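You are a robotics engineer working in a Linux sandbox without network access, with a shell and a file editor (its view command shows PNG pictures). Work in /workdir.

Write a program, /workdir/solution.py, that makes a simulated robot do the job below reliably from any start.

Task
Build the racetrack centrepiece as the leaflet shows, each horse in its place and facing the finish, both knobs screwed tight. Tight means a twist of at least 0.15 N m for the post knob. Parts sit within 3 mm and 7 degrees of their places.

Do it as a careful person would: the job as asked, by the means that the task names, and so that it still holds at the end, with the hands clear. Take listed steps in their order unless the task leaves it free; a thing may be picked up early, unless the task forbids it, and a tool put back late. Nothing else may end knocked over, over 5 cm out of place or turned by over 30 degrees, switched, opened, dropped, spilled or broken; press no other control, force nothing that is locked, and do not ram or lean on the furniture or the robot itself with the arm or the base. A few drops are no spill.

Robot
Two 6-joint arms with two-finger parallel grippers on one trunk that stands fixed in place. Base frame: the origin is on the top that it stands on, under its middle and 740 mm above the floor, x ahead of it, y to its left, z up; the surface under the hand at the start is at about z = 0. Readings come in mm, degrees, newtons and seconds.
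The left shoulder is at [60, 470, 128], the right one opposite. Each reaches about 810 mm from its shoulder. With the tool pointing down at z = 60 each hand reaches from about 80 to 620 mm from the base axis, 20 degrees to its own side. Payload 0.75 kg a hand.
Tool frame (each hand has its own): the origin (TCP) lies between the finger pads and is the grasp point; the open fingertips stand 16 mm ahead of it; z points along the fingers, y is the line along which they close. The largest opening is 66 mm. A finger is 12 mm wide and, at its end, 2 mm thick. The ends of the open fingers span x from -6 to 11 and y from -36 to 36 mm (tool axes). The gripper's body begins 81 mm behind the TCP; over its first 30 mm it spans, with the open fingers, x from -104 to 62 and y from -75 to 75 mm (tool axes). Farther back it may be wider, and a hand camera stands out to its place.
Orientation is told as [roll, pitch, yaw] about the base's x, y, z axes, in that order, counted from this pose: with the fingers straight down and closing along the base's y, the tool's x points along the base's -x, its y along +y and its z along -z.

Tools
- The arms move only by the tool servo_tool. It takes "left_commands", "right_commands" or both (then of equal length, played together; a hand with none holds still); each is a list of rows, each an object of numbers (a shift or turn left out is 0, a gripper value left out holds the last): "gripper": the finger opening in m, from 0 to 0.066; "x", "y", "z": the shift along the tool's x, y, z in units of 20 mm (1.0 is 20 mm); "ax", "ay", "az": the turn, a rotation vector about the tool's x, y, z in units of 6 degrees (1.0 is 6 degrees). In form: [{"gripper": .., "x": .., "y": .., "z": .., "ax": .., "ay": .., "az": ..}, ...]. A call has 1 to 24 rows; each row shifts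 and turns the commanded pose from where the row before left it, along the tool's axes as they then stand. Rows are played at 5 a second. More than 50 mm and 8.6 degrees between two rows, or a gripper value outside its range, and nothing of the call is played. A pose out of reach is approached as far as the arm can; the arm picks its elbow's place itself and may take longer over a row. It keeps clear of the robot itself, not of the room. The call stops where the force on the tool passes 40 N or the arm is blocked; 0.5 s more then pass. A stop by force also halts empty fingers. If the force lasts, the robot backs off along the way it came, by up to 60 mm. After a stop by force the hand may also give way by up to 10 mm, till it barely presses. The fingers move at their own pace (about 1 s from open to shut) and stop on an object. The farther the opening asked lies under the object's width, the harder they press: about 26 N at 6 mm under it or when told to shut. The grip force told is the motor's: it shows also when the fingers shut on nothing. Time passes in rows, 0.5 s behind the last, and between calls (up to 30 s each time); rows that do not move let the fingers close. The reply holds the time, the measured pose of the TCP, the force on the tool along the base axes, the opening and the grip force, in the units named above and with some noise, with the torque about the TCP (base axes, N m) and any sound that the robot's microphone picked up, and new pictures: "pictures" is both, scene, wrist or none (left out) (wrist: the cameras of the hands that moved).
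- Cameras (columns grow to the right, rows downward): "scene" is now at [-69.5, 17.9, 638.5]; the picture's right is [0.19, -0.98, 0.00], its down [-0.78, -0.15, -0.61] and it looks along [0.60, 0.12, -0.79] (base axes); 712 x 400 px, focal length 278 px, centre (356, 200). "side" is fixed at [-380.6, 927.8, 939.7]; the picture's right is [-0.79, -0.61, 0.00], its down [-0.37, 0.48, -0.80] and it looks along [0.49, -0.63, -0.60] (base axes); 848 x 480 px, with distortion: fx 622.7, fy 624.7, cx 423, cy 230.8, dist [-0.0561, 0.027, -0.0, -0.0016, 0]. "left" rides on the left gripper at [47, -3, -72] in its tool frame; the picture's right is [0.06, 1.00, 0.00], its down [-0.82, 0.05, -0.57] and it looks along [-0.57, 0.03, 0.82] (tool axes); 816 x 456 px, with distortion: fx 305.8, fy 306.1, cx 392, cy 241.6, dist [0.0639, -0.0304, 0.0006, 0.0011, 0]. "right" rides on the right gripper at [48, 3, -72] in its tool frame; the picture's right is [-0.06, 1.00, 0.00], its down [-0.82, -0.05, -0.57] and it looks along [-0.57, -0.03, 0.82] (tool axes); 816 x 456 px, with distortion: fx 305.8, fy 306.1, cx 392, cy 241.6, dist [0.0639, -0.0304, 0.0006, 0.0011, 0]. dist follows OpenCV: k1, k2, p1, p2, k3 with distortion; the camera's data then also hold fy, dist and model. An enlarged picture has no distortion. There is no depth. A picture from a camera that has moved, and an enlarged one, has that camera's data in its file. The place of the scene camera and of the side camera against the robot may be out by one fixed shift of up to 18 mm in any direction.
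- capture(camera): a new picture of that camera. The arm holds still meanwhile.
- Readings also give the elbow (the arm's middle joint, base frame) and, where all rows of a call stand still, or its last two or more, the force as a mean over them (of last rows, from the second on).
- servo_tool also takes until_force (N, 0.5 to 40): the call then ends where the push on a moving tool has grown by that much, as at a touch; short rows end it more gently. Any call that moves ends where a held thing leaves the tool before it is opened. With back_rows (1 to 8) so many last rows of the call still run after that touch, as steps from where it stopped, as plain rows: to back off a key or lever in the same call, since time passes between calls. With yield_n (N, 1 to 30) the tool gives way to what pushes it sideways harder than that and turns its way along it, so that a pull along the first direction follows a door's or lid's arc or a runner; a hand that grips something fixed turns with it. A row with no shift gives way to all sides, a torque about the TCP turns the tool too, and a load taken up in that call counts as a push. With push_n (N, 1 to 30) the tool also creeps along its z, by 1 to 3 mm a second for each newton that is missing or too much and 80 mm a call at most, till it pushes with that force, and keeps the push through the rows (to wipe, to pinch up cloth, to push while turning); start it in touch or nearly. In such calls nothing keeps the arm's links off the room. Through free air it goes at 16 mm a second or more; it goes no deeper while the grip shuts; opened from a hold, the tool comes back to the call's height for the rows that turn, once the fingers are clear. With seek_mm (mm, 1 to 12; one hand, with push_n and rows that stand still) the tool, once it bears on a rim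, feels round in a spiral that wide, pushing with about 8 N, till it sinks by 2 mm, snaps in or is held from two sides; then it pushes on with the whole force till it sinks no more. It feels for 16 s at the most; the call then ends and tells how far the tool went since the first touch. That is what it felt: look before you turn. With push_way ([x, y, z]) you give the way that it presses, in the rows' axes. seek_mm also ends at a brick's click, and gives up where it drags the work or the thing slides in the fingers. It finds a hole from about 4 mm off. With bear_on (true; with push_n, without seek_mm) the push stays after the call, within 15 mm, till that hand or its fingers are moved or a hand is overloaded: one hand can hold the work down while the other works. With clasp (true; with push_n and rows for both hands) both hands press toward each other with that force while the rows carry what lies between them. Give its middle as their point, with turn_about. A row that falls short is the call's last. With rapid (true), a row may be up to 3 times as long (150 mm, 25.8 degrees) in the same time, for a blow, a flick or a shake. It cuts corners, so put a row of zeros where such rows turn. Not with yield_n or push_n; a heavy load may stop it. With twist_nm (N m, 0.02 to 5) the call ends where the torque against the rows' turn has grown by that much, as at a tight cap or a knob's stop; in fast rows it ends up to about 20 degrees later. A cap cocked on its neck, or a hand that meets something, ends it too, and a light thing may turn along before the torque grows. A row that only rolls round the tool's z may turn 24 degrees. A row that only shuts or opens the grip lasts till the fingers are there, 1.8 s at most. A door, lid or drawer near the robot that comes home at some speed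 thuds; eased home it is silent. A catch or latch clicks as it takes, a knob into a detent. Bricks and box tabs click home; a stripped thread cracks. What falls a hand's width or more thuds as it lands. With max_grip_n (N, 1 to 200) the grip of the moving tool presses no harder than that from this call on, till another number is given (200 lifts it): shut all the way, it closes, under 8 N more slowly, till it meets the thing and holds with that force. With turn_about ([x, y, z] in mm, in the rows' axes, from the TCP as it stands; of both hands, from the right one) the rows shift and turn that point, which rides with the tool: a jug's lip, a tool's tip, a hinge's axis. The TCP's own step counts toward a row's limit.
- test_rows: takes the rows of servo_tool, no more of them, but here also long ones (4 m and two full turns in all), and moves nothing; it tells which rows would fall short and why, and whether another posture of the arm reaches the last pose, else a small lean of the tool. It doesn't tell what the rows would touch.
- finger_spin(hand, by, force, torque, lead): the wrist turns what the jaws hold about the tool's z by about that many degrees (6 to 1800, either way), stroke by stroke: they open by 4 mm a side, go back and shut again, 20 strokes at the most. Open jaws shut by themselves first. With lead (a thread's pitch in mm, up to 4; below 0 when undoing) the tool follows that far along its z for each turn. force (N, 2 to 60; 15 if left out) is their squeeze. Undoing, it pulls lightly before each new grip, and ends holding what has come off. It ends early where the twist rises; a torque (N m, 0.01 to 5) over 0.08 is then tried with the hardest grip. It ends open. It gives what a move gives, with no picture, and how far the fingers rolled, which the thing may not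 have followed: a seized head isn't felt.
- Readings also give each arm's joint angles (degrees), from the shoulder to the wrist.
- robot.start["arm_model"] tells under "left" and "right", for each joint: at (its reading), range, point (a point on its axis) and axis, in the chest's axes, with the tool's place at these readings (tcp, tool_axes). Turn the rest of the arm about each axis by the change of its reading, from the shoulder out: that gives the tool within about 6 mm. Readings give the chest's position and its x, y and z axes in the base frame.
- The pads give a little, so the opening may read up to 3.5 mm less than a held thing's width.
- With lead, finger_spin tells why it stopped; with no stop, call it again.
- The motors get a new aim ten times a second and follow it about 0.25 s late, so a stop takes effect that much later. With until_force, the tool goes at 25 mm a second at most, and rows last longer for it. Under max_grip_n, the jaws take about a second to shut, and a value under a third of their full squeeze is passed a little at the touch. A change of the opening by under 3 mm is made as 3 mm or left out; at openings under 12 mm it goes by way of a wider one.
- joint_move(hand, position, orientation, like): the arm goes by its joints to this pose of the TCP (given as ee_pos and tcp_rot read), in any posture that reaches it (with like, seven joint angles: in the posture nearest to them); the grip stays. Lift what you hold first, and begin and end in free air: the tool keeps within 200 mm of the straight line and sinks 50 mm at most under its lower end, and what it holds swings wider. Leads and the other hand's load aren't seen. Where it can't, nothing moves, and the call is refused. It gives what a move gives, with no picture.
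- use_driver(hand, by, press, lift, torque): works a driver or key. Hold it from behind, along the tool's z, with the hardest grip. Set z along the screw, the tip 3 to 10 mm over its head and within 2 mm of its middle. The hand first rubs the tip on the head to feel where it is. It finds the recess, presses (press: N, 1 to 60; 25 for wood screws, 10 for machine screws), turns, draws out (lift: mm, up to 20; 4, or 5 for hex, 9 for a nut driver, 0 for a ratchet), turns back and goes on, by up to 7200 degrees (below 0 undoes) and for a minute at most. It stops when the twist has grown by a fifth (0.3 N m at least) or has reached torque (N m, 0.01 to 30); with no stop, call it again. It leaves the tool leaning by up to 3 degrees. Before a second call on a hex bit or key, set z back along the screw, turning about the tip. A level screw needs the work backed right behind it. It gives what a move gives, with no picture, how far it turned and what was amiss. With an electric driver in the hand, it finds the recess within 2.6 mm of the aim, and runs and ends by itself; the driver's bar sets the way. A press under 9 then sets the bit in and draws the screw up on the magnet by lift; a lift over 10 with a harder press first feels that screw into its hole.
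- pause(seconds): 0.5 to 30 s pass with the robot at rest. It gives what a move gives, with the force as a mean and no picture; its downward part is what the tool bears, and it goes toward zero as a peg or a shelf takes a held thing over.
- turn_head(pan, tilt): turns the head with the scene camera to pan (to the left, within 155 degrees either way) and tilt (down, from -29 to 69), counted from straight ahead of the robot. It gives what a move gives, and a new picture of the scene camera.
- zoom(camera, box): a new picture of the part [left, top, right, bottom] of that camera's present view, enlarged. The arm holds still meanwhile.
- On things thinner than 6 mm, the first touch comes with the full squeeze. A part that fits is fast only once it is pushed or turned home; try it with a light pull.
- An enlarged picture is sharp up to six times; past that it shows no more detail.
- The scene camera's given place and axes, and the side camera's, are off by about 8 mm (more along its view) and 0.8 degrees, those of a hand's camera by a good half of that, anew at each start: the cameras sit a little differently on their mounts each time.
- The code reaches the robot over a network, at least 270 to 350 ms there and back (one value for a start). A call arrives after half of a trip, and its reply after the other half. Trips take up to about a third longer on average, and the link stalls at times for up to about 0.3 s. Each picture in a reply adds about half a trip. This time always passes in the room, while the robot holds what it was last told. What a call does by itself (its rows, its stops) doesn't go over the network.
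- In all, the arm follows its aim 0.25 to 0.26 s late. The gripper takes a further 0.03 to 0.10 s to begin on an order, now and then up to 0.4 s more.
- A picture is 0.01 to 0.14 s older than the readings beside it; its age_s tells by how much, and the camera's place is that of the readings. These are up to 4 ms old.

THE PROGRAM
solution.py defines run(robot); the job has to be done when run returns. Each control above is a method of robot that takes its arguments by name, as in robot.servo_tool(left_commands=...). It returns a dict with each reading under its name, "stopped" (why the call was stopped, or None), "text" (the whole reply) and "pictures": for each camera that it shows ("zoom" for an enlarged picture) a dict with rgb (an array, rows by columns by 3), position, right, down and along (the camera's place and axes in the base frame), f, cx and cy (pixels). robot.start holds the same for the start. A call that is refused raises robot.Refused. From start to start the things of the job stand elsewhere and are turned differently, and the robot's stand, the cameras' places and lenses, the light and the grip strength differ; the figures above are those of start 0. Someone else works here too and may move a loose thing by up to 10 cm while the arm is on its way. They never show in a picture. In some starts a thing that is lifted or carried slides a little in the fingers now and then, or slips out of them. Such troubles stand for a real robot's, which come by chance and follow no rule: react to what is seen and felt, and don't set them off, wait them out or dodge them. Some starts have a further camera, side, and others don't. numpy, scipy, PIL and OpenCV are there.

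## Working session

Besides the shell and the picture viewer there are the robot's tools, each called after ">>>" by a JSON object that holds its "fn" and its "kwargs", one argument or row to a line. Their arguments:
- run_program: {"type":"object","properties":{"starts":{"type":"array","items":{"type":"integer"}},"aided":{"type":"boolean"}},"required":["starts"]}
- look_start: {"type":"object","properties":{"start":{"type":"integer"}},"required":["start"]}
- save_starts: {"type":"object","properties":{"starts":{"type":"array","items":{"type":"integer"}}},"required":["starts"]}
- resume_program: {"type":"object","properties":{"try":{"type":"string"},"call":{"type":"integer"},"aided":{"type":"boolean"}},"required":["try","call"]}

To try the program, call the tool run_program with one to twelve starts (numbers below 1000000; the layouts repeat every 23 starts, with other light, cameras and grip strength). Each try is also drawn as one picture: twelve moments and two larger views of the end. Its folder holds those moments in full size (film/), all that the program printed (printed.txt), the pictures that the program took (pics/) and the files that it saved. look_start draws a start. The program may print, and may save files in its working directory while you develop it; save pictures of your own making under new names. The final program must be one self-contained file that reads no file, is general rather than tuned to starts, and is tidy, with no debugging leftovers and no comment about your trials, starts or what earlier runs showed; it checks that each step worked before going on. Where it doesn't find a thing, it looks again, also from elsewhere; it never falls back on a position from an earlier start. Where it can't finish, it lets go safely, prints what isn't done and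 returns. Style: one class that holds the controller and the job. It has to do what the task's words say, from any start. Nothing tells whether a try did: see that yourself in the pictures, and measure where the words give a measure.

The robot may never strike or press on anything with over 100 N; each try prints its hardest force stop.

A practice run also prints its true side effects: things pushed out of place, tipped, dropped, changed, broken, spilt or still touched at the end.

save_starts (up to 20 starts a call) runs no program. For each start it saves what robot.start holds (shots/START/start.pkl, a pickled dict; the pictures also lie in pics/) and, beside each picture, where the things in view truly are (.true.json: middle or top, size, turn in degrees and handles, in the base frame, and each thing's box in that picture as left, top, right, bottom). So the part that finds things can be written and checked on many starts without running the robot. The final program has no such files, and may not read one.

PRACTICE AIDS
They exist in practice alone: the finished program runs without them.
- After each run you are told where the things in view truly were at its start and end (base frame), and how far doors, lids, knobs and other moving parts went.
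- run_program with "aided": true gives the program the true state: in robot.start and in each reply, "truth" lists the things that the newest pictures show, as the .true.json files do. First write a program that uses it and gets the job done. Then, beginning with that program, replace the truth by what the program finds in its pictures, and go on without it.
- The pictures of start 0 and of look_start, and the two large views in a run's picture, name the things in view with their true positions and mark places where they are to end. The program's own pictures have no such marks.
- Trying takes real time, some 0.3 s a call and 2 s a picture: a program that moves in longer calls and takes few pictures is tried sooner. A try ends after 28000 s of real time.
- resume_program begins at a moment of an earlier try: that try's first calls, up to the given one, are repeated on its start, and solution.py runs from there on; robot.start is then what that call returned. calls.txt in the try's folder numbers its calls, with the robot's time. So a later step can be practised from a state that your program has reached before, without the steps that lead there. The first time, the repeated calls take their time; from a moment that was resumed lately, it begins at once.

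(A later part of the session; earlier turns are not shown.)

```bash
cd /workdir && cat src/00_head.py src/01_geom.py src/02_shapes.py
```

```text
"""Builds the racetrack centrepiece with two soft arms."""
from functools import cache
from itertools import product
from types import SimpleNamespace as Record

import cv2
import numpy as np
from numpy.linalg import inv, norm
from scipy.optimize import least_squares
from scipy.spatial import ConvexHull
from scipy.spatial.transform import Rotation

HANDS = ("left", "right")
OTHER = {"left": "right", "right": "left"}
TOOL_DOWN = np.diag([-1.0, 1.0, -1.0])
TOOL_ON_WRIST = np.array([[0.0, 0.0, 1.0], [0.0, 1.0, 0.0], [-1.0, 0.0, 0.0]])
JOINTS = [0, 1, 3, 4, 5, 6]
STIFFNESS = np.array([3.0, 3.0, 6.3, 1.3, 2.4, 1.0])  # N m a degree
WIDEST = 66.0
FINGERTIPS = 16.0
APPROACH = 55.0
HOVER = 12.0
STATION_COST = 4.0
HANDOVER_COST = 4.5
ASKEW_COST = 9.0
MOST_MOVES, MOST_MISHAPS = 160, 30
HANDOVER_SLACK = 10.0
# A knob's thread: how high over its seat it begins, and its pitch.
THREAD = 7.6
PITCH = 1.25
KNOB_OPENING = 37.0
# Twists that the wrist reads, its own friction included: a knob meets its seat, is tight, is well tight.
SEATING, TIGHT, WELL_TIGHT = 0.1, 0.2, 0.255
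# Clearances: fingers to floors and to things, palm and links to floors and to things, the arm to itself.
LEAST_ROOM = np.array([1.5, 1.5, 8.0, 8.0, 3.0])
GOOD_ROOM = np.array([4.5, 7.0, 25.0, 25.0, 14.0])

# Ways in which a part may have shifted between the fingers: along the tool's x and z, and about its y.
SLIPS = np.array([(x, 0, z, 0, swing, 0) for swing in (0, -12, 12) for x, z in ((0, 0), (-7, 0), (7, 0), (0, -7), (0, 7))])

# Board frame: origin on the top face midway between the two post sockets,
# x along the track towards the finish, y towards the infield.
BOARD_HEIGHT = 20.0
TRAY_HEIGHT = 18.0
PEG = 11.0
BOARD_X = (-310.0, 50.0)
BOARD_Y = (-108.0, 150.0)
TRACK_Y = 72.0
WORK_X = (-730.0, 570.0)
WORK_Y = (-410.0, 385.0)
HOLES = np.array([
    (-230, 126), (-150, 126), (-70, 126), (-283, 85), (-193, 85), (-148, 85), (-58, 85),
    (-177, 53), (-143, 53), (-272, 18), (-238, 18), (-82, -17), (-48, -17), (-202, -52),
    (-168, -52), (-283, -85), (-193, -85), (-148, -85), (-58, -85), (0, 85), (0, -85)], float)
HOLES = np.c_[HOLES, np.zeros(len(HOLES))]
# Where the thick upright strokes of the word FINISH stand along the banner.
STEMS = np.array([-40.5, -24.3, 5.5, 29.7, 40.5])


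class Trouble(Exception):
    """A step did not work out; lost names a part whose pose can no longer be trusted."""

    def __init__(self, message, lost=None):
        super().__init__(message)
        self.lost = lost


# ---------------------------------------------------------------- rigid motions (mm, degrees)

def frame(rotation=np.eye(3), origin=(0, 0, 0)):
    rotation = np.asarray(rotation, float)
    out = np.zeros(np.broadcast_shapes(rotation.shape[:-2], np.shape(origin)[:-1]) + (4, 4))
    out[..., :3, :3] = rotation
    out[..., :3, 3] = origin
    out[..., 3, 3] = 1
    return out


def turn(axis, degrees):
    """Rotation matrices about the x (0), y (1) or z (2) axis."""
    angle = np.radians(degrees)
    i, j = (axis + 1) % 3, (axis + 2) % 3
    out = np.zeros(np.shape(angle) + (3, 3))
    out[..., axis, axis] = 1
    out[..., i, i] = out[..., j, j] = np.cos(angle)
    out[..., j, i] = np.sin(angle)
    out[..., i, j] = -np.sin(angle)
    return out


def shift(x=0.0, y=0.0, z=0.0):
    return frame(origin=(x, y, z))


def motion(step):
    """The frame for six numbers: a shift and a rotation vector."""
    step = np.asarray(step, float)
    return frame(Rotation.from_rotvec(step[..., 3:], degrees=True).as_matrix(), step[..., :3])


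def amount(pose):
    """The six numbers of a frame."""
    vector = Rotation.from_matrix(pose[..., :3, :3]).as_rotvec(degrees=True)
    return np.concatenate([pose[..., :3, 3], vector], -1)


def carry(pose, points):
    return np.asarray(points, float) @ np.swapaxes(pose[..., :3, :3], -1, -2) + (
        pose[..., None, :3, 3] if pose.ndim > 2 else pose[:3, 3])


def unit(vector):
    vector = np.asarray(vector, float)
    return vector / np.maximum(norm(vector, axis=-1, keepdims=True), 1e-12)


def angle_between(a, b):
    return np.degrees(np.arccos(np.clip(np.sum(unit(a) * unit(b), -1), -1, 1)))


def heading(vector):
    return np.degrees(np.arctan2(vector[..., 1], vector[..., 0]))


def blend(start, end, shares):
    """Frames on the straight way between two frames."""
    return start @ motion(np.outer(shares, amount(inv(start) @ end)))


def row_between(start, end):
    """The servo_tool row that leads from one frame to another."""
    step = amount(inv(start) @ end) / (20, 20, 20, 6, 6, 6)
    return dict(zip(("x", "y", "z", "ax", "ay", "az"), map(float, step)))


# ---------------------------------------------------------------- cameras

def make_view(picture, pose):
    """A picture with its lens; pixel centres lie at whole numbers."""
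    return Record(rgb=np.asarray(picture["rgb"]), pose=pose,
                  focal=np.array([picture["f"], picture.get("fy", picture["f"])], float),
                  centre=np.array([picture["cx"], picture["cy"]]) - 0.5,
                  dist=np.array(picture.get("dist", np.zeros(5)), float))


def told_pose(picture):
    u, _, vt = np.linalg.svd(np.array([picture["right"], picture["down"], picture["along"]], float).T)
    return frame(u @ vt, picture["position"])


def project(view, points, pose=None):
    pose = view.pose if pose is None else pose
    local = (np.asarray(points, float) - pose[:3, 3]) @ pose[:3, :3]
    depth = np.maximum(local[..., 2], 1e-3)
    x, y = local[..., 0] / depth, local[..., 1] / depth
    if view.dist.any():
        k1, k2, p1, p2, k3 = view.dist
        r2 = np.minimum(x * x + y * y, 2.6)
        gain = 1 + r2 * (k1 + r2 * (k2 + r2 * k3))
        x, y = (x * gain + 2 * p1 * x * y + p2 * (r2 + 2 * x * x),
                y * gain + 2 * p2 * x * y + p1 * (r2 + 2 * y * y))
    return np.stack([x, y], -1) * view.focal + view.centre


def sight(view, pixels):
    """Unit rays through pixels, in the base frame."""
    flat = (np.asarray(pixels, float).reshape(-1, 2) - view.centre) / view.focal
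    if view.dist.any():
        flat = cv2.undistortPointsIter(flat[:, None], np.eye(3), view.dist, None, None, (1, 20, 0))[:, 0]
    return unit(np.c_[flat, np.ones(len(flat))] @ view.pose[:3, :3].T)


def onto_level(view, pixels, height):
    rays = sight(view, pixels)
    reach = (height - view.pose[2, 3]) / np.minimum(rays[:, 2], -1e-3)
    return view.pose[:3, 3] + rays * reach[:, None]


def sample(image, pixels):
    """Interpolated values of an image at pixels of any shape."""
    flat = np.asarray(pixels, np.float32).reshape(-1, 2)
    count = len(flat)
    flat = np.pad(flat, ((0, -count % 256), (0, 0))).reshape(-1, 256, 2)
    values = cv2.remap(image, flat, None, cv2.INTER_LINEAR, borderMode=cv2.BORDER_REPLICATE)
    return values.reshape((-1,) + image.shape[2:])[:count].reshape(np.shape(pixels)[:-1] + image.shape[2:])


def in_picture(view, pixels, margin=0):
    size = np.array(view.rgb.shape[1::-1])
    return np.all((pixels >= margin) & (pixels <= size - 1 - margin), -1)


def dark_spots(rgb, widest=31):
    """Centres of small dark blobs on a lighter ground."""
    value = cv2.GaussianBlur(rgb.max(2).astype(np.float32), (0, 0), 0.6)
    ground = cv2.morphologyEx(value, cv2.MORPH_CLOSE, np.ones((widest, widest), np.uint8))
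    mask = (value < 0.58 * ground) & (ground > 35)
    _, _, stats, centres = cv2.connectedComponentsWithStats(mask.astype(np.uint8))
    left, top, width, height, area = stats[1:].T
    keep = ((area > 6) & (area < widest * widest) & (area > 0.45 * width * height) & (left > 0) & (top > 0)
            & (left + width < rgb.shape[1]) & (top + height < rgb.shape[0]))
    return centres[1:][keep]

# ---------------------------------------------------------------- shapes, as unions of convex solids

def block(xs, ys, zs):
    return np.array([(x, y, z) for x in xs for y in ys for z in zs], float)


def plate(profile, half):
    return np.array([(x, y, z) for x, z in profile for y in (-half, half)], float)


def lathe(profile, x=0.0, y=0.0, sides=20):
    ring = np.radians(np.arange(sides) * 360 / sides)
    gain = 2 / (1 + np.cos(np.pi / sides))
    return np.array([(x + gain * r * np.cos(a), y + gain * r * np.sin(a), z) for r, z in profile for a in ring])


def peg(x=0.0):
    return "wood", lathe([(3, 0), (3, 1.3 - PEG), (1.7, -PEG)], x, sides=10)


def faces(points):
    """The outward planes of a convex solid."""
    planes = ConvexHull(points).equations
    return planes[np.sort(np.unique(planes.round(3) + 0.0, axis=0, return_index=True)[1])]


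def bulk(points):
    """The planes of a simple solid, filled up to a common count, for collision checks."""
    planes = faces(points)
    return planes[np.arange(10) % len(planes)]


def make_shape(*solids, coarse=None, bore=0.0):
    """A shape from (paint, corners) pairs.

    coarse gives simple solids round it in place of its bounding box. bore is the radius of a hole in the underside
    of a piece of turned metal, whose sharp edges show from close by even within its outline."""
    edges, sides, paints = [], [], []
    for paint, points in solids:
        hull = ConvexHull(points)
        for facet, neighbours in enumerate(hull.neighbors):
            for corner, other in enumerate(neighbours):
                if facet < other and hull.equations[facet, :3] @ hull.equations[other, :3] < 0.99999:
                    edges.append(points[np.delete(hull.simplices[facet], corner)])
                    sides.append(hull.equations[[facet, other]])
                    paints.append(paint)
    ring = lathe([(bore, 0)]) if bore else np.zeros((0, 3))
    for ends in zip(ring, np.roll(ring, 1, 0)):
        edges.append(ends)
        sides.append([(0, 0, -1, -20), (*sum(ends), -1e6)])
        paints.append("bore")
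    sides = np.array(sides)
    planes = [faces(points) for _, points in solids]
    corners = np.concatenate([points for _, points in solids])
    low, high = corners.min(0), corners.max(0)
    return Record(
        solids=[points for _, points in solids], coats=[paint for paint, _ in solids],
        corners=corners, middle=(low + high) / 2, radius=norm(high - low) / 2,
        edges=np.array(edges), sides=sides, paints=np.array(paints),
        sharp=(bore > 0) & (angle_between(sides[:, 0, :3], sides[:, 1, :3]) > 48),
        planes=np.concatenate(planes), starts=np.cumsum([0] + [len(p) for p in planes[:-1]]),
        bulk=np.array([bulk(points) for points in coarse or [block(*zip(low, high))]]))


def depth_in(shape, points):
    """For each point and each of a shape's solids, about how far the point lies outside; below 0 inside."""
    return np.maximum.reduceat(points @ shape.planes[:, :3].T + shape.planes[:, 3], shape.starts, 1)


def simple_shape(paint, *solids):
    return make_shape(*[(paint, points) for points in solids], coarse=solids)


def skin(corners, spacing=15.0):
    """Points over the faces of a solid whose eight corners are in the order of a block's."""
    points = corners.reshape(2, 2, 2, 3)
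    for axis in range(3):
        near, far = np.moveaxis(points, axis, 0)
        count = int(norm(far - near, axis=-1).max() / spacing) + 2
        points = np.moveaxis(np.linspace(near, far, count), 0, axis)
    outside = np.ones(points.shape[:3], bool)
    outside[1:-1, 1:-1, 1:-1] = False
    return points[outside]


def finger_solids(opening):
    """Each finger as three tapering pieces; a section is z, its x range and its y range from the inner face's tip."""
    sections = [(FINGERTIPS, (-5.5, 7), (0, 2)), (-34, (-20, 23), (3.6, 24)), (-44, (-22, 31), (4.3, 32)),
                (-72, (-26, 33), (6.3, 33))]
    return [np.array([(s[1][i], side * (opening / 2 + s[2][j]), s[0]) for i in (0, 1) for j in (0, 1) for s in pair])
            for side in (-1, 1) for pair in zip(sections, sections[1:])]


PALM = [block((-26, 26), (-75, 75), (-112, -70)), block((-12, 12), (-12, 12), (-72, -58)),
        block((26, 62), (-16, 16), (-104, -68)), block((-104, -55), (-22, 22), (-140, -84)),
        block((-60, 34), (-34, 34), (-160, -108)), block((-32, 32), (-34, 34), (-225, -160))]
PALM_SKIN = [skin(solid, 18) for solid in PALM]
PALM_SHAPE = simple_shape("black", *PALM)


@cache
def fingers(opening):
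    shape = simple_shape("black", *finger_solids(opening))
    shape.skins = [skin(solid, 6 if solid[:, 2].max() > 0 else 12) for solid in shape.solids]
    return shape


def gaps(solids, poses, groups, most=60.0):
    """For each pose, the least distance from groups of points that ride with it to any of the solids."""
    least = np.full(len(poses), most)
    for points in groups:
        middle = (points.min(0) + points.max(0)) / 2
        rough = (solids[..., :3] @ carry(poses, middle[None])[:, 0].T + solids[..., 3:]).max(1).T
        pose, solid = np.nonzero(rough - norm(points - middle, axis=1).max() < least[:, None])
        planes = (solids[solid] @ poses[pose]).astype(np.float32)
        spots = np.c_[points, np.ones(len(points))].astype(np.float32).T
        heights = (planes.reshape(-1, 4) @ spots).reshape(len(pose), solids.shape[1], len(points))
        np.minimum.at(least, pose, heights.max(1).min(1))
    return least


def horse_shape(colour):
    pieces = [
        [(-39, 35.5), (-36, 38.5), (-23, 40), (-18.5, 38), (-22.5, 32.5), (-30, 31.5)],
        [(-37, 46.5), (-29.5, 41), (-27, 38), (-36, 38.5)],
        [(-22.5, 32.5), (-18.5, 38), (2, 37), (19, 31.5), (17.5, 20.5), (-13, 17), (-19, 20.5)],
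        [(2, 37), (16, 46), (25, 47.5), (30, 46), (22.5, 36.5), (19, 31.5)],
        [(25, 47.5), (29.5, 52), (30, 46)],
        [(22.5, 36.5), (30, 46), (37, 37.5), (38.5, 35), (36, 31.5), (32, 32)],
        [(17.5, 27), (24.5, 25), (22.5, 20), (17.5, 20.5)], [(24.5, 25), (37, 15.5), (35.5, 12), (22.5, 20)],
        [(10, 19), (17.5, 20.5), (20, 14), (14, 15)], [(20, 14), (11, 7.5), (8.5, 11), (14, 15)],
        [(-11, 17.5), (-13, 15.5), (-19, 13), (-23.5, 15), (-18.5, 18)], [(-19, 13), (-23.5, 7), (-27, 8), (-23.5, 15)],
        [(-22, 29), (-19, 20.5), (-28, 18.5), (-30, 23.5)], [(-28, 18.5), (-35, 13), (-38, 16), (-30, 23.5)]]
    return make_shape(*[(colour, plate(piece, 6)) for piece in pieces],
                      (colour, block((-30, 30), (-7, 7), (0, 6))), peg(-17), peg(17))


def make_grasps(shape, holds, edge_holds, twists):
    """Tool frames on a part, and the part's width at each; holds close along its y, edge holds along its z."""
    tools, widths = np.zeros((0, 4, 4)), []
    for roll, tilts, group in ((0, (-8, -4, 4, 8, *range(-180, 180, 15)), holds),
                               (90, [side + tilt for side in (0, 180) for tilt in (-30, -15, -7, 0, 7, 15, 30)], edge_holds)):
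        for (x, z, width, depth), tilt, flip in product(group, tilts, (0, 180)):
            tool = frame(turn(0, roll) @ turn(1, tilt) @ turn(2, flip) @ TOOL_DOWN, (x, 0, z)) @ shift(z=depth - FINGERTIPS)
            known = np.isclose(tools[:, None], twists @ tool).all((2, 3)).any()
            palm, tips = (depth_in(shape, carry(tool, np.concatenate(skins))).min() for skins in (PALM_SKIN, fingers(width).skins))
            if not known and palm > 7 and tips > -1.2:
                tools = np.r_[tools, [tool]]
                widths.append(width)
    return tools, np.array(widths)


def make_kind(shape, paint, symmetry, sink=PEG, span=0, holds=(), edge_holds=(), rests=()):
    """A kind of part, whose frame stands on its seat, into which it sinks by so much at x = +-span.

    A hold is (x, z, width, depth of the fingertips); rests are the (axis, angle) turns by which it can lie,
    the usual one first."""
    coloured = np.concatenate([points for points, coat in zip(shape.solids, shape.coats) if coat == shape.coats[0]])
    spots = np.random.default_rng(0).uniform(coloured.min(0), coloured.max(0), (900, 3))
    twists = frame(turn(2, np.arange(symmetry) * 360 / symmetry))
    grasps, widths = make_grasps(shape, holds, edge_holds, twists)
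    foot = -shape.corners[:, 2].min()
    core = spots[depth_in(shape, spots)[:, np.array(shape.coats) == shape.coats[0]].min(1) < 0][:120]
    return Record(shape=shape, paint=paint, symmetry=twists, round=symmetry > 4, sink=sink, foot=foot,
                  feet=np.array([(-span, 0, -foot), (span, 0, -foot)]), grasps=grasps, widths=widths, holds=holds,
                  core=core, centre=core.mean(0), rests=[turn(axis, angle) for axis, angle in rests])


UPRIGHT = (0, 0)
KINDS = {colour + " horse": make_kind(
    horse_shape(colour), colour, 1, span=17, holds=[(0, 26, 13, 4), (14, 29, 13, 4), (-15, 28, 13, 4)],
    edge_holds=[(-2, 18.7, 37, 3), (-2, 18.7, 37, 1.5)], rests=[UPRIGHT, (0, 88.5), (0, -88.5)])
    for colour in ("purple", "yellow", "blue", "red")}
KINDS["fence"] = make_kind(
    make_shape(("white", block((-58, 58), (-5, 5), (24, 34))), ("white", block((-45, 45), (-2.5, 2.5), (10, 15))),
               *[("white", block((x - 4.5, x + 4.5), (-4.5, 4.5), (0, 24))) for x in (-45, 45)], peg(-45), peg(45)),
    "white", 2, span=45, holds=[(x, 28, 10, 7) for x in (0, -20, 20)],
    edge_holds=[(x, 22, 24, 2.4) for x in (0, -25, 25)], rests=[UPRIGHT, (0, 90), (0, 180)])
KINDS["bush"] = make_kind(
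    make_shape(("roses", lathe([(10.9, 16.2), (13.6, 20.8), (14.6, 26), (13.6, 31.2), (10.9, 35.8), (6.6, 39), (1.5, 40.5)])),
               ("stone", lathe([(10.8, 0), (12.4, 16)])), peg()),
    "leaves", 24, holds=[(0, 25, 29, 6), (0, 6, 23, 4)], rests=[UPRIGHT, (1, 82)])
KINDS["podium"] = make_kind(
    make_shape(("lacquer", lathe([(19, 0), (19, 20)])), peg()),
    "black", 24, holds=[(0, 11, 38, 5)], rests=[UPRIGHT, (1, 32.5), (1, 180), (1, 90)])
KINDS["trophy"] = make_kind(
    make_shape(("gold", lathe([(11, 0), (11, 6.5), (3, 10)])), ("gold", lathe([(3, 9), (3, 19)], sides=10)),
               ("gold", lathe([(4, 18), (10, 21.7), (12.5, 29.5), (13, 42)]))),
    "gold", 24, 6, holds=[(0, 34, 26, 6), (0, 3, 22, 4)], rests=[UPRIGHT, (1, 87), (1, 180)])
KINDS["post"] = make_kind(
    make_shape(("white", block((-8, 8), (-8, 8), (0, 84))), ("wood", block((-4.8, 4.8), (-4.8, 4.8), (-PEG, 0))),
               ("steel", lathe([(3, 84), (3, 118), (1.6, 120)], sides=10))),
    "white", 4, span=7, holds=[(0, 62, 16, 4), (0, 46, 16, 4), (0, 22, 16, 4)], rests=[UPRIGHT, (1, 90)])
KINDS["banner"] = make_kind(
    make_shape(("red", block((-96, 96), (-9, 9), (0, 26)))),
    "red", 2, 36, span=85, holds=[(x, 13, 18, 5) for x in (0, -30, 30)],
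    edge_holds=[(x, 13, 26, 4) for x in (0, -45, 45)], rests=[UPRIGHT, (0, 90)])
KINDS["knob"] = make_kind(
    make_shape(("gold", lathe([(8, 11), (12, 13.5), (12.6, 24), (9, 29), (3, 31)])), ("gold", lathe([(8, 0), (8, 16)])),
               bore=3.3),
    "gold", 24, 10, holds=[(0, 20, 25, 6), (0, 3.5, 16, 4)],
    rests=[(1, 93), UPRIGHT, (1, 73), (1, 126), (1, 162), (1, 180)])


def swap_costs(kind, giver, width):
    """How awkward it is to take a part from fingers at the frame giver, for each of its twists and grasps."""
    takers = inv(giver) @ kind.symmetry[:, None] @ kind.grasps
    angle = angle_between(takers[..., :3, 2], (0, 0, 1))
    cost = np.where((angle > 58) & (angle < 142), ((angle - 90) / 45) ** 2, np.inf)
    room = np.full(cost.shape, 9.0)
    for grip, (giver_slack, taker_slack) in product(np.unique(kind.widths), ((0, HANDOVER_SLACK), (HANDOVER_SLACK, 0))):
        pair = fingers(round(width + giver_slack)), fingers(round(grip + taker_slack))
        for back in (0, 20):
            poses = shift(z=back * (giver_slack > 0)) @ takers @ shift(z=-back * (taker_slack > 0))
            for one, other, relation in ((*pair, poses), (*pair[::-1], inv(poses))):
                live = np.isfinite(cost) & (kind.widths == grip) & (room > 2.5)
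                solids = np.r_[one.bulk, PALM_SHAPE.bulk]
                room[live] = np.minimum(room[live], gaps(solids, relation[live], other.skins + PALM_SKIN, 9.0))
    return np.where(room > 2.5, cost + ((9 - room) / 3.5) ** 2, np.inf)


@cache
def swap_table(name):
    """The cost of handing a part over from each of its grasps to each other one."""
    kind = KINDS[name]
    coarse = Record(**{**vars(kind), "symmetry": kind.symmetry[::3 if kind.round else 1]})
    return np.array([swap_costs(coarse, grasp, width).min(0) for grasp, width in zip(kind.grasps, kind.widths)])


# The leaflet's steps: each part with its place in the board's frame.
STEPS = [
    ("purple horse", (-255, 18, 0), 0), ("yellow horse", (-185, -52, 0), 0), ("blue horse", (-160, 53, 0), 0),
    ("red horse", (-65, -17, 0), 0), ("fence", (-103, 85, 0), 0), ("fence", (-103, -85, 0), 0),
    ("fence", (-238, 85, 0), 0), ("fence", (-238, -85, 0), 0), ("bush", (-230, 126, 0), 0), ("bush", (-70, 126, 0), 0),
    ("podium", (-150, 126, 0), 0), ("trophy", (-150, 126, 14), 0), ("post", (0, 85, 0), 0), ("post", (0, -85, 0), 0),
    ("banner", (0, 0, 84), 90), ("knob", (0, 85, 110), 0), ("knob", (0, -85, 110), 0)]
# Where the kit packs its white parts, in their tray's frame.
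SLOTS = {"fence": [(30, y) for y in (-78, -28, 22, 72)], "post": [(-70, -53), (-70, 27)]}

BOARD = make_shape(("wood", block(BOARD_X, BOARD_Y, (-BOARD_HEIGHT, 0))))
GRASS = make_shape(*[("grass", block(BOARD_X, ys, (-0.1, 0))) for ys in ((BOARD_Y[0], -TRACK_Y), (TRACK_Y, BOARD_Y[1]))])
MOUTHS = make_shape(*[("dark", block((x - 5, x + 5), (y - 5, y + 5), (-0.1, 0)) if x == 0 else
                       lathe([(3.15, -0.1), (3.15, 0)], x, y, 10)) for x, y, _ in HOLES])
STUD = make_shape(("steel", lathe([(3, 0.5), (3, 8), (1.6, 10)], sides=10)))
TRAY = make_kind(make_shape(("tray", block((-100, 100), (-100, 100), (-TRAY_HEIGHT, 0)))), "tray", 4, rests=[UPRIGHT])
LEAFLET = make_shape(("white", plate([(0, 0), (1, 0), (164, 281), (163, 282)], 210) @ turn(2, 90).T),
                     coarse=[plate([(-2, 0), (200, 0), (166, 284), (161, 284)], 211) @ turn(2, 90).T])
TABLE = simple_shape("table", block((-3000, 3000), (-3000, 3000), (-100, 0)))
# Kept clear, counted from the board: the wall behind it and the bench space of the kit beside it.
SURROUNDINGS = simple_shape(
    "table", block((-3000, 3000), (388, 600), (-20, 1500)), block((440, 900), (190, 400), (-20, 290)),
    lathe([(32, -20), (28, 175)], 487, 65, 8), lathe([(40, -20), (40, 0)], 493, -65, 8),
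    lathe([(22, 0), (22, 190)], 493, -65, 8), block((570, 900), (-120, 130), (-20, 70)))
ARM_BASE = simple_shape("black", lathe([(110, 0), (110, 22)], sides=8), lathe([(72, 0), (66, 85)], sides=8),
                        lathe([(56, 0), (56, 165)], sides=8), block((-200, 0), (-70, 70), (0, 75)))
KEEP_OUT = simple_shape("black", lathe([(100, 0), (100, 72)], sides=8))
UPPER_ARM = simple_shape("black", block((-30, 330), (-42, 42), (-50, 50)))
FOREARM = simple_shape("black", block((-35, 325), (-42, 42), (-34, 34)))
POLE = simple_shape("black", lathe([(52, 0), (52, 45)], 5, 0, 8),
                    np.r_[block((-25, 35), (-30, 30), (0,)), block((-90, -28), (-35, 35), (400,))],
                    np.r_[block((-90, -28), (-35, 35), (400,)), block((-130, -30), (-50, 50), (700,))])
```

```bash
cd /workdir && cat src/10_core.py src/20_calib.py
```

```text
class Builder:
    """Holds the controller and the job."""

    def __init__(self, robot):
        self.robot = robot
        self.reading = dict(robot.start)
        self.arm = {hand: self.describe_arm(hand) for hand in HANDS}
        self.board = None
        self.scene_pose = None
        self.sightings = []
        self.parts = [Record(name=name, kind=KINDS[name], pose=None, last=None, examined=False, plugged=False,
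                             step=None, tight=False) for name, *_ in STEPS]
        self.trays = []
        self.refused = []
        self.bench = self.leaflet = None

    # ------------------------------------------------------------ talking to the robot

    def call(self, control, **arguments):
        reply = getattr(self.robot, control)(**arguments)
        self.reading.update(reply)
        if "the commanded pose is now the measured one" in reply["text"]:
            for hand in HANDS:
                if hand + "_commands" in arguments or arguments.get("hand") == hand:
                    self.arm[hand].command = self.read_pose(hand)
        return reply

    def read_pose(self, hand):
        angles = Rotation.from_euler("xyz", self.reading[hand + "_tcp_rot"], degrees=True)
        return frame(angles.as_matrix() @ TOOL_DOWN, self.reading[hand + "_ee_pos"])

    def read_joints(self, hand):
        """The motors' angles; those worked out from the tool's pose are the finer ones."""
        told = np.array(self.reading[hand + "_joint angles"])[JOINTS]
        fine = self.inverse(hand, self.read_pose(hand))
        return fine if np.all(np.abs(fine - told) < 1.0) else told

    def opening(self, hand):
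        return self.reading[hand + "_gripper_width"]

    # ------------------------------------------------------------ kinematics

    def describe_arm(self, hand):
        start = self.robot.start
        model = start["arm_model"][hand]
        point, at = np.array(model["point"]), model["at"]
        upper = point[3] - point[1]
        ahead = np.cross(model["axis"][1], (0, 0, 1))
        arm = Record(
            side=np.sign(model["axis"][0][2]), shoulder=point[1] + start["chest position"],
            upper=norm(upper), fore=norm(point[5] - point[3]), hand=norm(point[5] - model["tcp"]),
            bend=np.degrees(np.arctan2(upper @ ahead, upper[2])) - at[1],
            limits=np.array(model["range"])[JOINTS].T,
            offsets=np.zeros(6), sag=np.zeros(3), picture=start["pictures"][hand],
            told_mount=inv(self.read_pose(hand)) @ told_pose(start["pictures"][hand]),
            command=self.read_pose(hand), held=None)
        arm.mount = arm.told_mount
        return arm

    def links(self, hand, joints):
        """Elbow, wrist and tool frame for joint angles (any leading shape)."""
        arm = self.arm[hand]
        q = np.moveaxis(np.asarray(joints, float), -1, 0)
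        waist = turn(2, arm.side * q[0])
        elbow = arm.shoulder + (waist @ turn(1, q[1] + arm.bend))[..., 2] * arm.upper
        forearm = waist @ turn(1, q[1] + q[2] - 90)
        wrist = elbow + forearm[..., 0] * arm.fore
        tool = forearm @ turn(0, arm.side * q[3]) @ turn(1, q[4]) @ turn(0, arm.side * q[5]) @ TOOL_ON_WRIST
        return elbow, wrist, frame(tool, wrist + tool[..., 2] * arm.hand)

    def forward(self, hand, joints):
        return self.links(hand, joints)[2]

    def inverse(self, hand, pose):
        """Joint angles for tool frames, elbow up and wrist bent down; NaN out of reach."""
        arm = self.arm[hand]
        wrist = pose[..., :3, 3] - pose[..., :3, 2] * arm.hand - arm.shoulder
        span, waist = norm(wrist, axis=-1), heading(wrist)
        with np.errstate(invalid="ignore"):
            fold = np.arccos((span ** 2 - arm.upper ** 2 - arm.fore ** 2) / (2 * arm.upper * arm.fore))
            rise = np.arccos((span ** 2 + arm.upper ** 2 - arm.fore ** 2) / (2 * span * arm.upper))
        shoulder = np.degrees(np.arccos(wrist[..., 2] / span) - rise) - arm.bend
        elbow = np.degrees(fold) + arm.bend
        forearm = turn(2, waist) @ turn(1, shoulder + elbow - 90)
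        rest = np.swapaxes(forearm, -1, -2) @ pose[..., :3, :3] @ TOOL_ON_WRIST.T
        return np.stack([arm.side * waist, shoulder, elbow,
                         arm.side * np.degrees(np.arctan2(rest[..., 1, 0], -rest[..., 2, 0])),
                         np.degrees(np.arccos(np.clip(rest[..., 0, 0], -1, 1))),
                         arm.side * np.degrees(np.arctan2(rest[..., 0, 1], rest[..., 0, 2]))], -1)

    def joint_error(self, hand, joints, offsets=None, sag=None):
        """How far the links stand from the motors' readings: fixed offsets and sag under their weight."""
        arm = self.arm[hand]
        offsets, sag = (arm.offsets, arm.sag) if offsets is None else (offsets, sag)
        elbow, wrist, tool = self.links(hand, joints)
        out = unit((wrist - arm.shoulder) * (1, 1, 0))
        middle = (wrist + tool[..., :3, 3]) / 2
        error = np.broadcast_to(offsets, np.shape(joints)).copy()
        error[..., 1] += sag[0] * (np.sum((middle - arm.shoulder) * out, -1) - 450) / 450
        error[..., 2] += sag[1] * (np.sum((middle - elbow) * out, -1) - 290) / 290
        error[..., 4] += sag[2] * np.sum(tool[..., :3, 2] * out, -1)
        return error

    def joints(self, hand):
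        """The links' true angles."""
        motors = self.read_joints(hand)
        return motors + self.joint_error(hand, motors)

    def tool(self, hand):
        """The tool's true frame."""
        return self.forward(hand, self.joints(hand))

    # ------------------------------------------------------------ moving

    def rows_to(self, hand, aims, grip=None):
        """servo_tool rows that lead the commanded pose through these motor angles."""
        arm = self.arm[hand]
        rows = []
        for target in self.forward(hand, aims):
            whole = amount(inv(arm.command) @ target)
            pieces = int(max(norm(whole[:3]) / 49, norm(whole[3:]) / 8.5)) + 1
            for pose in blend(arm.command, target, np.arange(1, pieces + 1) / pieces):
                rows.append(row_between(arm.command, pose))
                arm.command = pose
        if grip is not None:
            rows[0]["gripper"] = float(np.clip(grip, 0, WIDEST)) / 1000
        return rows

    def permitted(self, hand, tools):
        """Whether the robot, which keeps its hands off its own body, would take a hand through these tool frames."""
        arm, postures = self.arm[hand], self.inverse(hand, tools)
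        if norm((tools[:, :3, 3] - arm.shoulder)[:, :2], axis=1).min() > 280:
            return True
        aims = self.with_lag(hand, np.r_[np.linspace(self.joints(hand), postures[0], 12)[1:], postures[1:]])
        poses = [arm.command, *self.forward(hand, aims)]
        rows = [row_between(*pair) for pair in zip(poses, poses[1:])]
        return "fall short" not in self.call("test_rows", **{hand + "_commands": rows})["text"]

    def restart_command(self, hand, joints):
        """A short move by the joints, after which the commanded pose is exactly known; tells whether it was made."""
        arm = self.arm[hand]
        aim = self.with_lag(hand, [joints])[-1]
        before, arm.command = arm.command, self.forward(hand, aim)
        angles = Rotation.from_matrix(arm.command[:3, :3] @ TOOL_DOWN).as_euler("xyz", degrees=True)
        try:
            self.call("joint_move", hand=hand, position=arm.command[:3, 3].tolist(), orientation=angles.tolist(),
                      like=np.insert(aim, 2, 0).tolist())
        except self.robot.Refused as refusal:
            print("  REFUSED", str(refusal)[:150])  #D
            arm.command = before
            return False
        return True

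    def nudge(self, hand, pose):
        """Moves the tool by a few millimetres through free air, as exactly as the arm can."""
        joints = self.inverse(hand, pose)
        if np.isnan(joints).any() or not self.restart_command(hand, joints):
            self.glide(hand, pose, speed=5, rest=1)

    def friction(self, hand, joints):
        """How far the aims have to lead the motors to bear the arm's weight, and how much more to move them."""
        arm = self.arm[hand]
        elbow, wrist, tool = self.links(hand, joints)
        out = unit((wrist - arm.shoulder) * (1, 1, 0))
        levers = np.array([elbow - arm.shoulder, wrist - elbow, tool[:3, 3] - wrist]) @ out / 300
        load = np.array([0, levers @ (1, 0.75, 0.3), levers @ (0, 0.32, 0.15), 0, 0.35 * levers[2], 0])
        return -load, np.array([0.17, 0.33 + 0.6 * abs(load[1]), 0.41, 0.22, 0.21, 0.22])

    def with_lag(self, hand, path):
        """Motor aims that make the links follow a path in spite of friction; the first only takes up the slack."""
        path = np.asarray(path, float)
        wanted = path - self.joint_error(hand, path - self.arm[hand].offsets)
        stands = self.read_joints(hand)
        weight, drag = self.friction(hand, stands)
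        way = np.zeros(6)
        aims = [stands + weight + 0.8 * drag * np.clip((wanted[0] - stands) / 0.1, -1, 1)]
        for angles in wanted:
            moves = np.abs(angles - stands) > 0.06
            way = np.where(moves, np.sign(angles - stands), way)
            stands = np.where(moves | (way * (angles - stands) > 0), angles, stands)
            weight, drag = self.friction(hand, stands)
            aims.append(stands + weight + way * drag)
        return np.array(aims)

    def follow(self, hand, path, grip=None, rest=0, picture=False, **options):
        """Plays a path of true joint angles, one a row."""
        arm = self.arm[hand]
        if np.isnan(path).any():
            raise Trouble(f"the {hand} arm does not reach")
        rows = self.rows_to(hand, self.with_lag(hand, path), grip) + [{}] * rest
        while rows:
            batch, rows = rows[:24], rows[24:]
            extra = {"pictures": "wrist"} if picture and not rows else {}
            reply = self.call("servo_tool", **{hand + "_commands": batch}, **options, **extra)
            short = "out of reach" in reply["text"]
            if short:
                self.refused.append((hand, arm.command))
            if short or reply["stopped"]:
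                self.restart_command(hand, self.joints(hand))
                break
        self.check_hold(hand)
        if short:
            raise Trouble(f"the {hand} arm fell short")
        return reply

    def check_hold(self, hand):
        arm = self.arm[hand]
        if arm.held and self.opening(hand) < 0.3 * arm.held.width:
            part, arm.held = arm.held.part, None
            raise Trouble(f"the {part.name} slipped out", lost=part)

    def pace(self, hand, waypoints, speed=40.0, spin=8.0):
        """Cuts a path of joint angles into rows of at most speed mm and spin degrees, easing in and out."""
        waypoints = np.asarray(waypoints, float)
        if np.isnan(waypoints).any():
            raise Trouble(f"the {hand} arm does not reach")
        fine = np.concatenate([np.linspace(a, b, 12, endpoint=False) for a, b in zip(waypoints, waypoints[1:])]
                              + [waypoints[-1:]])
        poses = self.forward(hand, fine)
        steps = amount(inv(poses[:-1]) @ poses[1:])
        cost = np.max([norm(steps[:, :3], axis=1) / speed, norm(steps[:, 3:], axis=1) / spin,
                       np.abs(np.diff(fine, axis=0)).max(1) / (1.8 * spin)], 0)
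        done = np.r_[0, np.cumsum(cost + 1e-9)]
        if done[-1] > 2:
            marks = np.r_[np.linspace(0.5, done[-1] - 0.6, int(np.ceil(done[-1] - 1.1)) + 1), done[-1] - 0.12, done[-1]]
        else:
            marks = np.linspace(0, done[-1], int(np.ceil(done[-1])) + 1)[1:]
        return np.stack([np.interp(marks, done, column) for column in fine.T], -1)

    def swing(self, hand, *waypoints, speed=40.0, spin=8.0, **options):
        """Moves by the joints through waypoints."""
        return self.follow(hand, self.pace(hand, [self.joints(hand), *waypoints], speed, spin), **options)

    def line(self, hand, start, end):
        """Joint angles along the tool's straight way between two frames."""
        step = amount(inv(start) @ end)
        count = int(max(norm(step[:3]) / 15, norm(step[3:]) / 8)) + 1
        return self.inverse(hand, blend(start, end, np.arange(1, count + 1) / count))

    def glide(self, hand, pose, speed=12.0, spin=4.0, **options):
        """Moves the tool straight to a frame."""
        return self.swing(hand, *self.line(hand, self.tool(hand), pose), speed=speed, spin=spin, **options)

    def roll(self, hand, degrees):
        """Turns the last joint alone."""
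        count = int(abs(degrees) / 23) + 1
        self.arm[hand].command = self.arm[hand].command @ frame(turn(2, degrees))
        return self.call("servo_tool", **{hand + "_commands": [{"az": float(degrees) / count / 6}] * count})

    def grip(self, hand, width, **options):
        return self.call("servo_tool", **{hand + "_commands": [{"gripper": float(np.clip(width, 0, WIDEST)) / 1000}]},
                         **options)

    # ------------------------------------------------------------ finding the board and calibrating on it

    def scene_view(self, reply, key):
        picture = reply["pictures"][key]
        return make_view(picture, told_pose(picture) if self.scene_pose is None else self.scene_pose)

    def hand_view(self, hand, picture):
        return make_view(picture, self.tool(hand) @ self.arm[hand].mount)

    def wrist_view(self, hand, reply=None):
        reply = reply if reply and hand in reply.get("pictures", {}) else self.call("capture", camera=hand)
        return self.hand_view(hand, reply["pictures"][hand])

    def zoom(self, camera, points, margin=1.15):
        """An enlarged picture that holds these points."""
        whole = self.overview if camera == "scene" else self.hand_view(camera, self.arm[camera].picture)
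        pixels = project(whole, points)
        size = np.array(whole.rgb.shape[1::-1])
        half = np.clip((np.ptp(pixels, axis=0) * margin / size).max(), 1 / 6, 1) * size / 2
        middle = np.clip((pixels.min(0) + pixels.max(0)) / 2, half, size - half)
        box = np.r_[np.floor(middle - half), np.ceil(middle + half)].clip(0, np.r_[size, size])
        return make_view(self.call("zoom", camera=camera, box=[int(edge) for edge in box])["pictures"]["zoom"], whole.pose)

    def rough_board(self, view):
        """Lays the two green strips of the board over a whole scene picture."""
        red, green, blue = np.moveaxis(view.rgb.astype(np.float32), -1, 0)
        grass = cv2.GaussianBlur(((green - np.maximum(red, blue)) > 0.1 * (green + 20)).astype(np.float32), (0, 0), 1.2)
        x, y = (grid.ravel() for grid in np.meshgrid(np.arange(BOARD_X[0] - 30, BOARD_X[1] + 30, 14),
                                                     np.arange(BOARD_Y[0] - 30, BOARD_Y[1] + 30, 10)))
        strips = ((x > BOARD_X[0]) & (x < BOARD_X[1]) & (y > BOARD_Y[0]) & (y < BOARD_Y[1]) & (np.abs(y) > TRACK_Y))
        spots = onto_level(view, np.argwhere(grass > 0.8)[:, ::-1], BOARD_HEIGHT) if (grass > 0.8).any() else []
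        if len(spots) < 50:
            return None
        middle = (np.mean(BOARD_X), np.mean(BOARD_Y), 0)
        best = np.r_[np.median(spots, 0)[:2], 0]
        for reach, step, swing, swing_step in ((120, 20, 180, 12), (24, 6, 12, 3), (6, 2, 3, 1)):
            shifts = np.arange(-reach, reach + 1, step)
            trials = best + np.stack(np.meshgrid(shifts, shifts, np.arange(-swing, swing + 1, swing_step)), -1).reshape(-1, 3)
            poses = frame(turn(2, trials[:, 2]), np.c_[trials[:, :2], np.full(len(trials), BOARD_HEIGHT)]) @ shift(*np.negative(middle))
            scores = np.concatenate([sample(grass, project(view, carry(part, np.c_[x, y, 0 * x]))) @ (2.0 * strips - 1)
                                     for part in np.array_split(poses, 20)])
            best = trials[scores.argmax()]
        return poses[scores.argmax()] if scores.max() > 0.4 * strips.sum() else None

    def camera_by_holes(self, view, slack, widest=31):
        """The camera's frame in the board's, from the holes in its picture; slack is the prediction's doubt in mm."""
        spots = dark_spots(view.rgb, widest)
        holes = carry(self.board, HOLES)
        if len(spots) < 6:
            return None
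        seen = onto_level(view, spots, self.board[2, 3])[:, :2]
        spot, hole = np.nonzero(norm(seen[:, None] - holes[:, :2], axis=2) < slack)
        best = (0, None)
        for angle in np.linspace(-1, 1, 5) * slack / 8:
            for scale in 1 + np.linspace(-1, 1, 5) * slack / 450:
                laid = (holes[None, :, :2] - holes[hole, None, :2]) @ turn(2, angle)[:2, :2].T * scale + seen[spot, None]
                gaps = norm(laid[:, :, None] - seen, axis=3)
                scores = np.maximum(0, 1 - gaps.min(2) / 8).sum(1)
                if len(scores) and scores.max() > best[0]:
                    best = (scores.max(), gaps[scores.argmax()])
        if best[1] is None:
            return None
        gaps, limit, step = best[1], 7, np.zeros(6)
        for limit_after in (8, 4, 2, 1.2, 1.0):
            found = gaps.min(1) < limit
            if found.sum() < 5:
                return None
            points, pixels = holes[found], spots[gaps.argmin(1)[found]]
            result = least_squares(lambda s: (project(view, points, view.pose @ motion(s)) - pixels).ravel(),
                                   step, loss="soft_l1", f_scale=0.3)
            step = result.x
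            gaps, limit = norm(project(view, holes, view.pose @ motion(step))[:, None] - spots, axis=2), limit_after
        found = gaps.min(1) < limit
        if found.sum() < 8 or np.linalg.svd(holes[found] - holes[found].mean(0))[1][1] < 60:
            return None
        return Record(pose=inv(self.board) @ view.pose @ motion(step), doubt=0.3 ** 2 * inv(result.jac.T @ result.jac))

    def find_board(self):
        """Turns the head to the board and ties the scene camera to it."""
        for pan, tilt in ((None, None), (0, 55), (25, 55), (-25, 55), (0, 40), (0, 68)):
            self.scene_pose = None
            reply = self.call("capture", camera="scene") if pan is None else self.call("turn_head", pan=pan, tilt=tilt)
            view = self.scene_view(reply, "scene")
            self.board = self.rough_board(view)
            if self.board is None:
                continue
            towards = carry(self.board, (-140, -40, 0)) - view.pose[:3, 3]
            self.overview = self.scene_view(self.call("turn_head", pan=float(heading(towards)), tilt=58.0), "scene")
            corners = [(x, y, 0) for x in BOARD_X for y in BOARD_Y]
            camera = self.camera_by_holes(self.zoom("scene", carry(self.board, corners), 1.05), 40, 21)
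            if camera is not None:
                self.scene_on_board = camera.pose
                self.overview.pose = self.scene_pose = self.board @ self.scene_on_board
                return
        raise Trouble("the board was not found")

    def solve_calibration(self):
        """Fits joint offsets, sag, camera mounts and the board's place to all sightings of the board."""
        first = self.board
        doubt = np.r_[8, 8, 8, 1, np.tile([1, 1.2, 1.5, 4, 4, 4, 4, 4, 7, 0.4, 0.4, 0.4, 0.5, 0.5, 0.5], 2)]
        doubt[:4] = (40, 40, 0.7, 5)
        groups = {hand: [np.array(column) for column in zip(*[s[1:] for s in self.sightings if s[0] == hand])]
                  for hand in HANDS}

        def unpack(values):
            board = shift(z=BOARD_HEIGHT - first[2, 3]) @ first @ motion(np.r_[values[:3], 0, 0, values[3]])
            return board, dict(zip(HANDS, values[4:].reshape(2, -1)))

        def misfit(values):
            board, arms = unpack(values)
            out = [values / doubt]
            for hand, own in arms.items():
                if groups[hand]:
                    motors, cameras, weights = groups[hand]
                    tools = self.forward(hand, motors + self.joint_error(hand, motors, own[:6], own[12:]))
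                    gap = amount(inv(tools @ self.arm[hand].told_mount @ motion(own[6:12])) @ board @ cameras)
                    out.append((weights @ gap[..., None]).ravel())
            return np.concatenate(out)

        result = least_squares(misfit, np.zeros(len(doubt)), loss="soft_l1", f_scale=2.0, x_scale=doubt)
        self.board, arms = unpack(result.x)
        for hand, own in arms.items():
            arm = self.arm[hand]
            arm.offsets, arm.mount, arm.sag = own[:6], arm.told_mount @ motion(own[6:12]), own[12:]
        self.overview.pose = self.scene_pose = self.board @ self.scene_on_board
        return result

    def tool_frame(self, hand, point, lean=0.0, bearing=0.0, roll=0.0):
        """A tool frame at a point; the fingers lean towards a bearing counted from the arm's own line."""
        along = heading(np.asarray(point, float) - self.arm[hand].shoulder)
        return frame(turn(2, along + bearing) @ turn(1, -lean) @ turn(2, roll - bearing) @ TOOL_DOWN, point)

    def parked(self, hand):
        """A posture beside the work in which the hand's camera watches the board, once that has been found."""
        arm = self.arm[hand]
        if self.board is None:
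            return self.inverse(hand, self.tool_frame(hand, arm.shoulder * (1, 1, 0) + (270, 0, 300), 10))
        middle = carry(self.board, (-130, 0, 0))
        side = np.sign(arm.shoulder[1])
        point = np.array([330, side * max(abs(arm.shoulder[1]), side * middle[1] + 430), 280])
        lean = angle_between(middle - point - (0, 0, 70), (0, 0, -1)) - 40
        return self.inverse(hand, frame(turn(2, heading(middle - point)) @ turn(1, -lean) @ TOOL_DOWN, point))

    def park(self, hand):
        """Takes a hand out of the other's way and out of the scene camera's."""
        if np.abs(self.joints(hand) - self.parked(hand)).max() > 6:
            self.travel(hand, self.parked(hand), None if self.arm[hand].held else WIDEST)

    def wake(self, hand):
        """Draws the arm in from wherever it starts."""
        parked = self.parked(hand)
        self.swing(hand, np.r_[self.joints(hand)[0], parked[1:]], parked, grip=WIDEST)
        self.restart_command(hand, parked)

    def note_sighting(self, hand, view):
        """Adds a hand camera's view of the board to the calibration."""
        camera = self.camera_by_holes(view, 50 if sum(s[0] == hand for s in self.sightings) < 2 else 25)
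        if camera is not None:
            wobble = np.diag(np.square([0.5, 0.5, 0.5, 0.1, 0.1, 0.1]))
            self.sightings.append((hand, self.read_joints(hand), camera.pose, inv(np.linalg.cholesky(camera.doubt + wobble))))
            self.solve_calibration()
        print("  sighting", hand, None if camera is None else amount(inv(view.pose) @ self.board @ camera.pose), None if camera is None else amount(inv(self.tool(hand) @ self.arm[hand].mount) @ self.board @ camera.pose))  #D

    def calibrate(self, hand):
        """Looks at the board from a spread of postures, near and far."""
        arm = self.arm[hand]
        foot, side = arm.shoulder * (1, 1, 0), arm.side
        middle = carry(self.board, (-130, 0, 0))
        full, bearing = norm((middle - foot)[:2]), heading(middle - foot)
        poses = []
        for short, aside, height, lean, way, roll in (
                (100, 0, 230, 0, 0, 0), (60, 0, 150, 20, 0, 50), (10, -4, 130, 25, 40, 110), (40, 5, 140, 25, 90, 20),
                (170, 3, 170, 0, 0, -20), (30, -5, 130, 25, -80, -60), (0, 0, 140, 30, -20, -120), (130, 0, 190, 25, 0, 0)):
            span = min(full - short, 525 + 160 * np.sin(np.radians(lean)) * np.cos(np.radians(way)))
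            point = foot + turn(2, bearing + aside) @ (span, 0, height)
            poses.append(self.tool_frame(hand, point, lean, way * side, roll * side))
        for joints in self.inverse(hand, np.array(poses)):
            if np.isnan(joints).any() or joints[4] < 22:
                continue
            reply = self.swing(hand, joints, rest=1, picture=True)
            self.note_sighting(hand, self.wrist_view(hand, reply))
        self.swing(hand, self.parked(hand), rest=2)
        self.note_sighting(hand, self.zoom(hand, carry(self.board, HOLES)))
```

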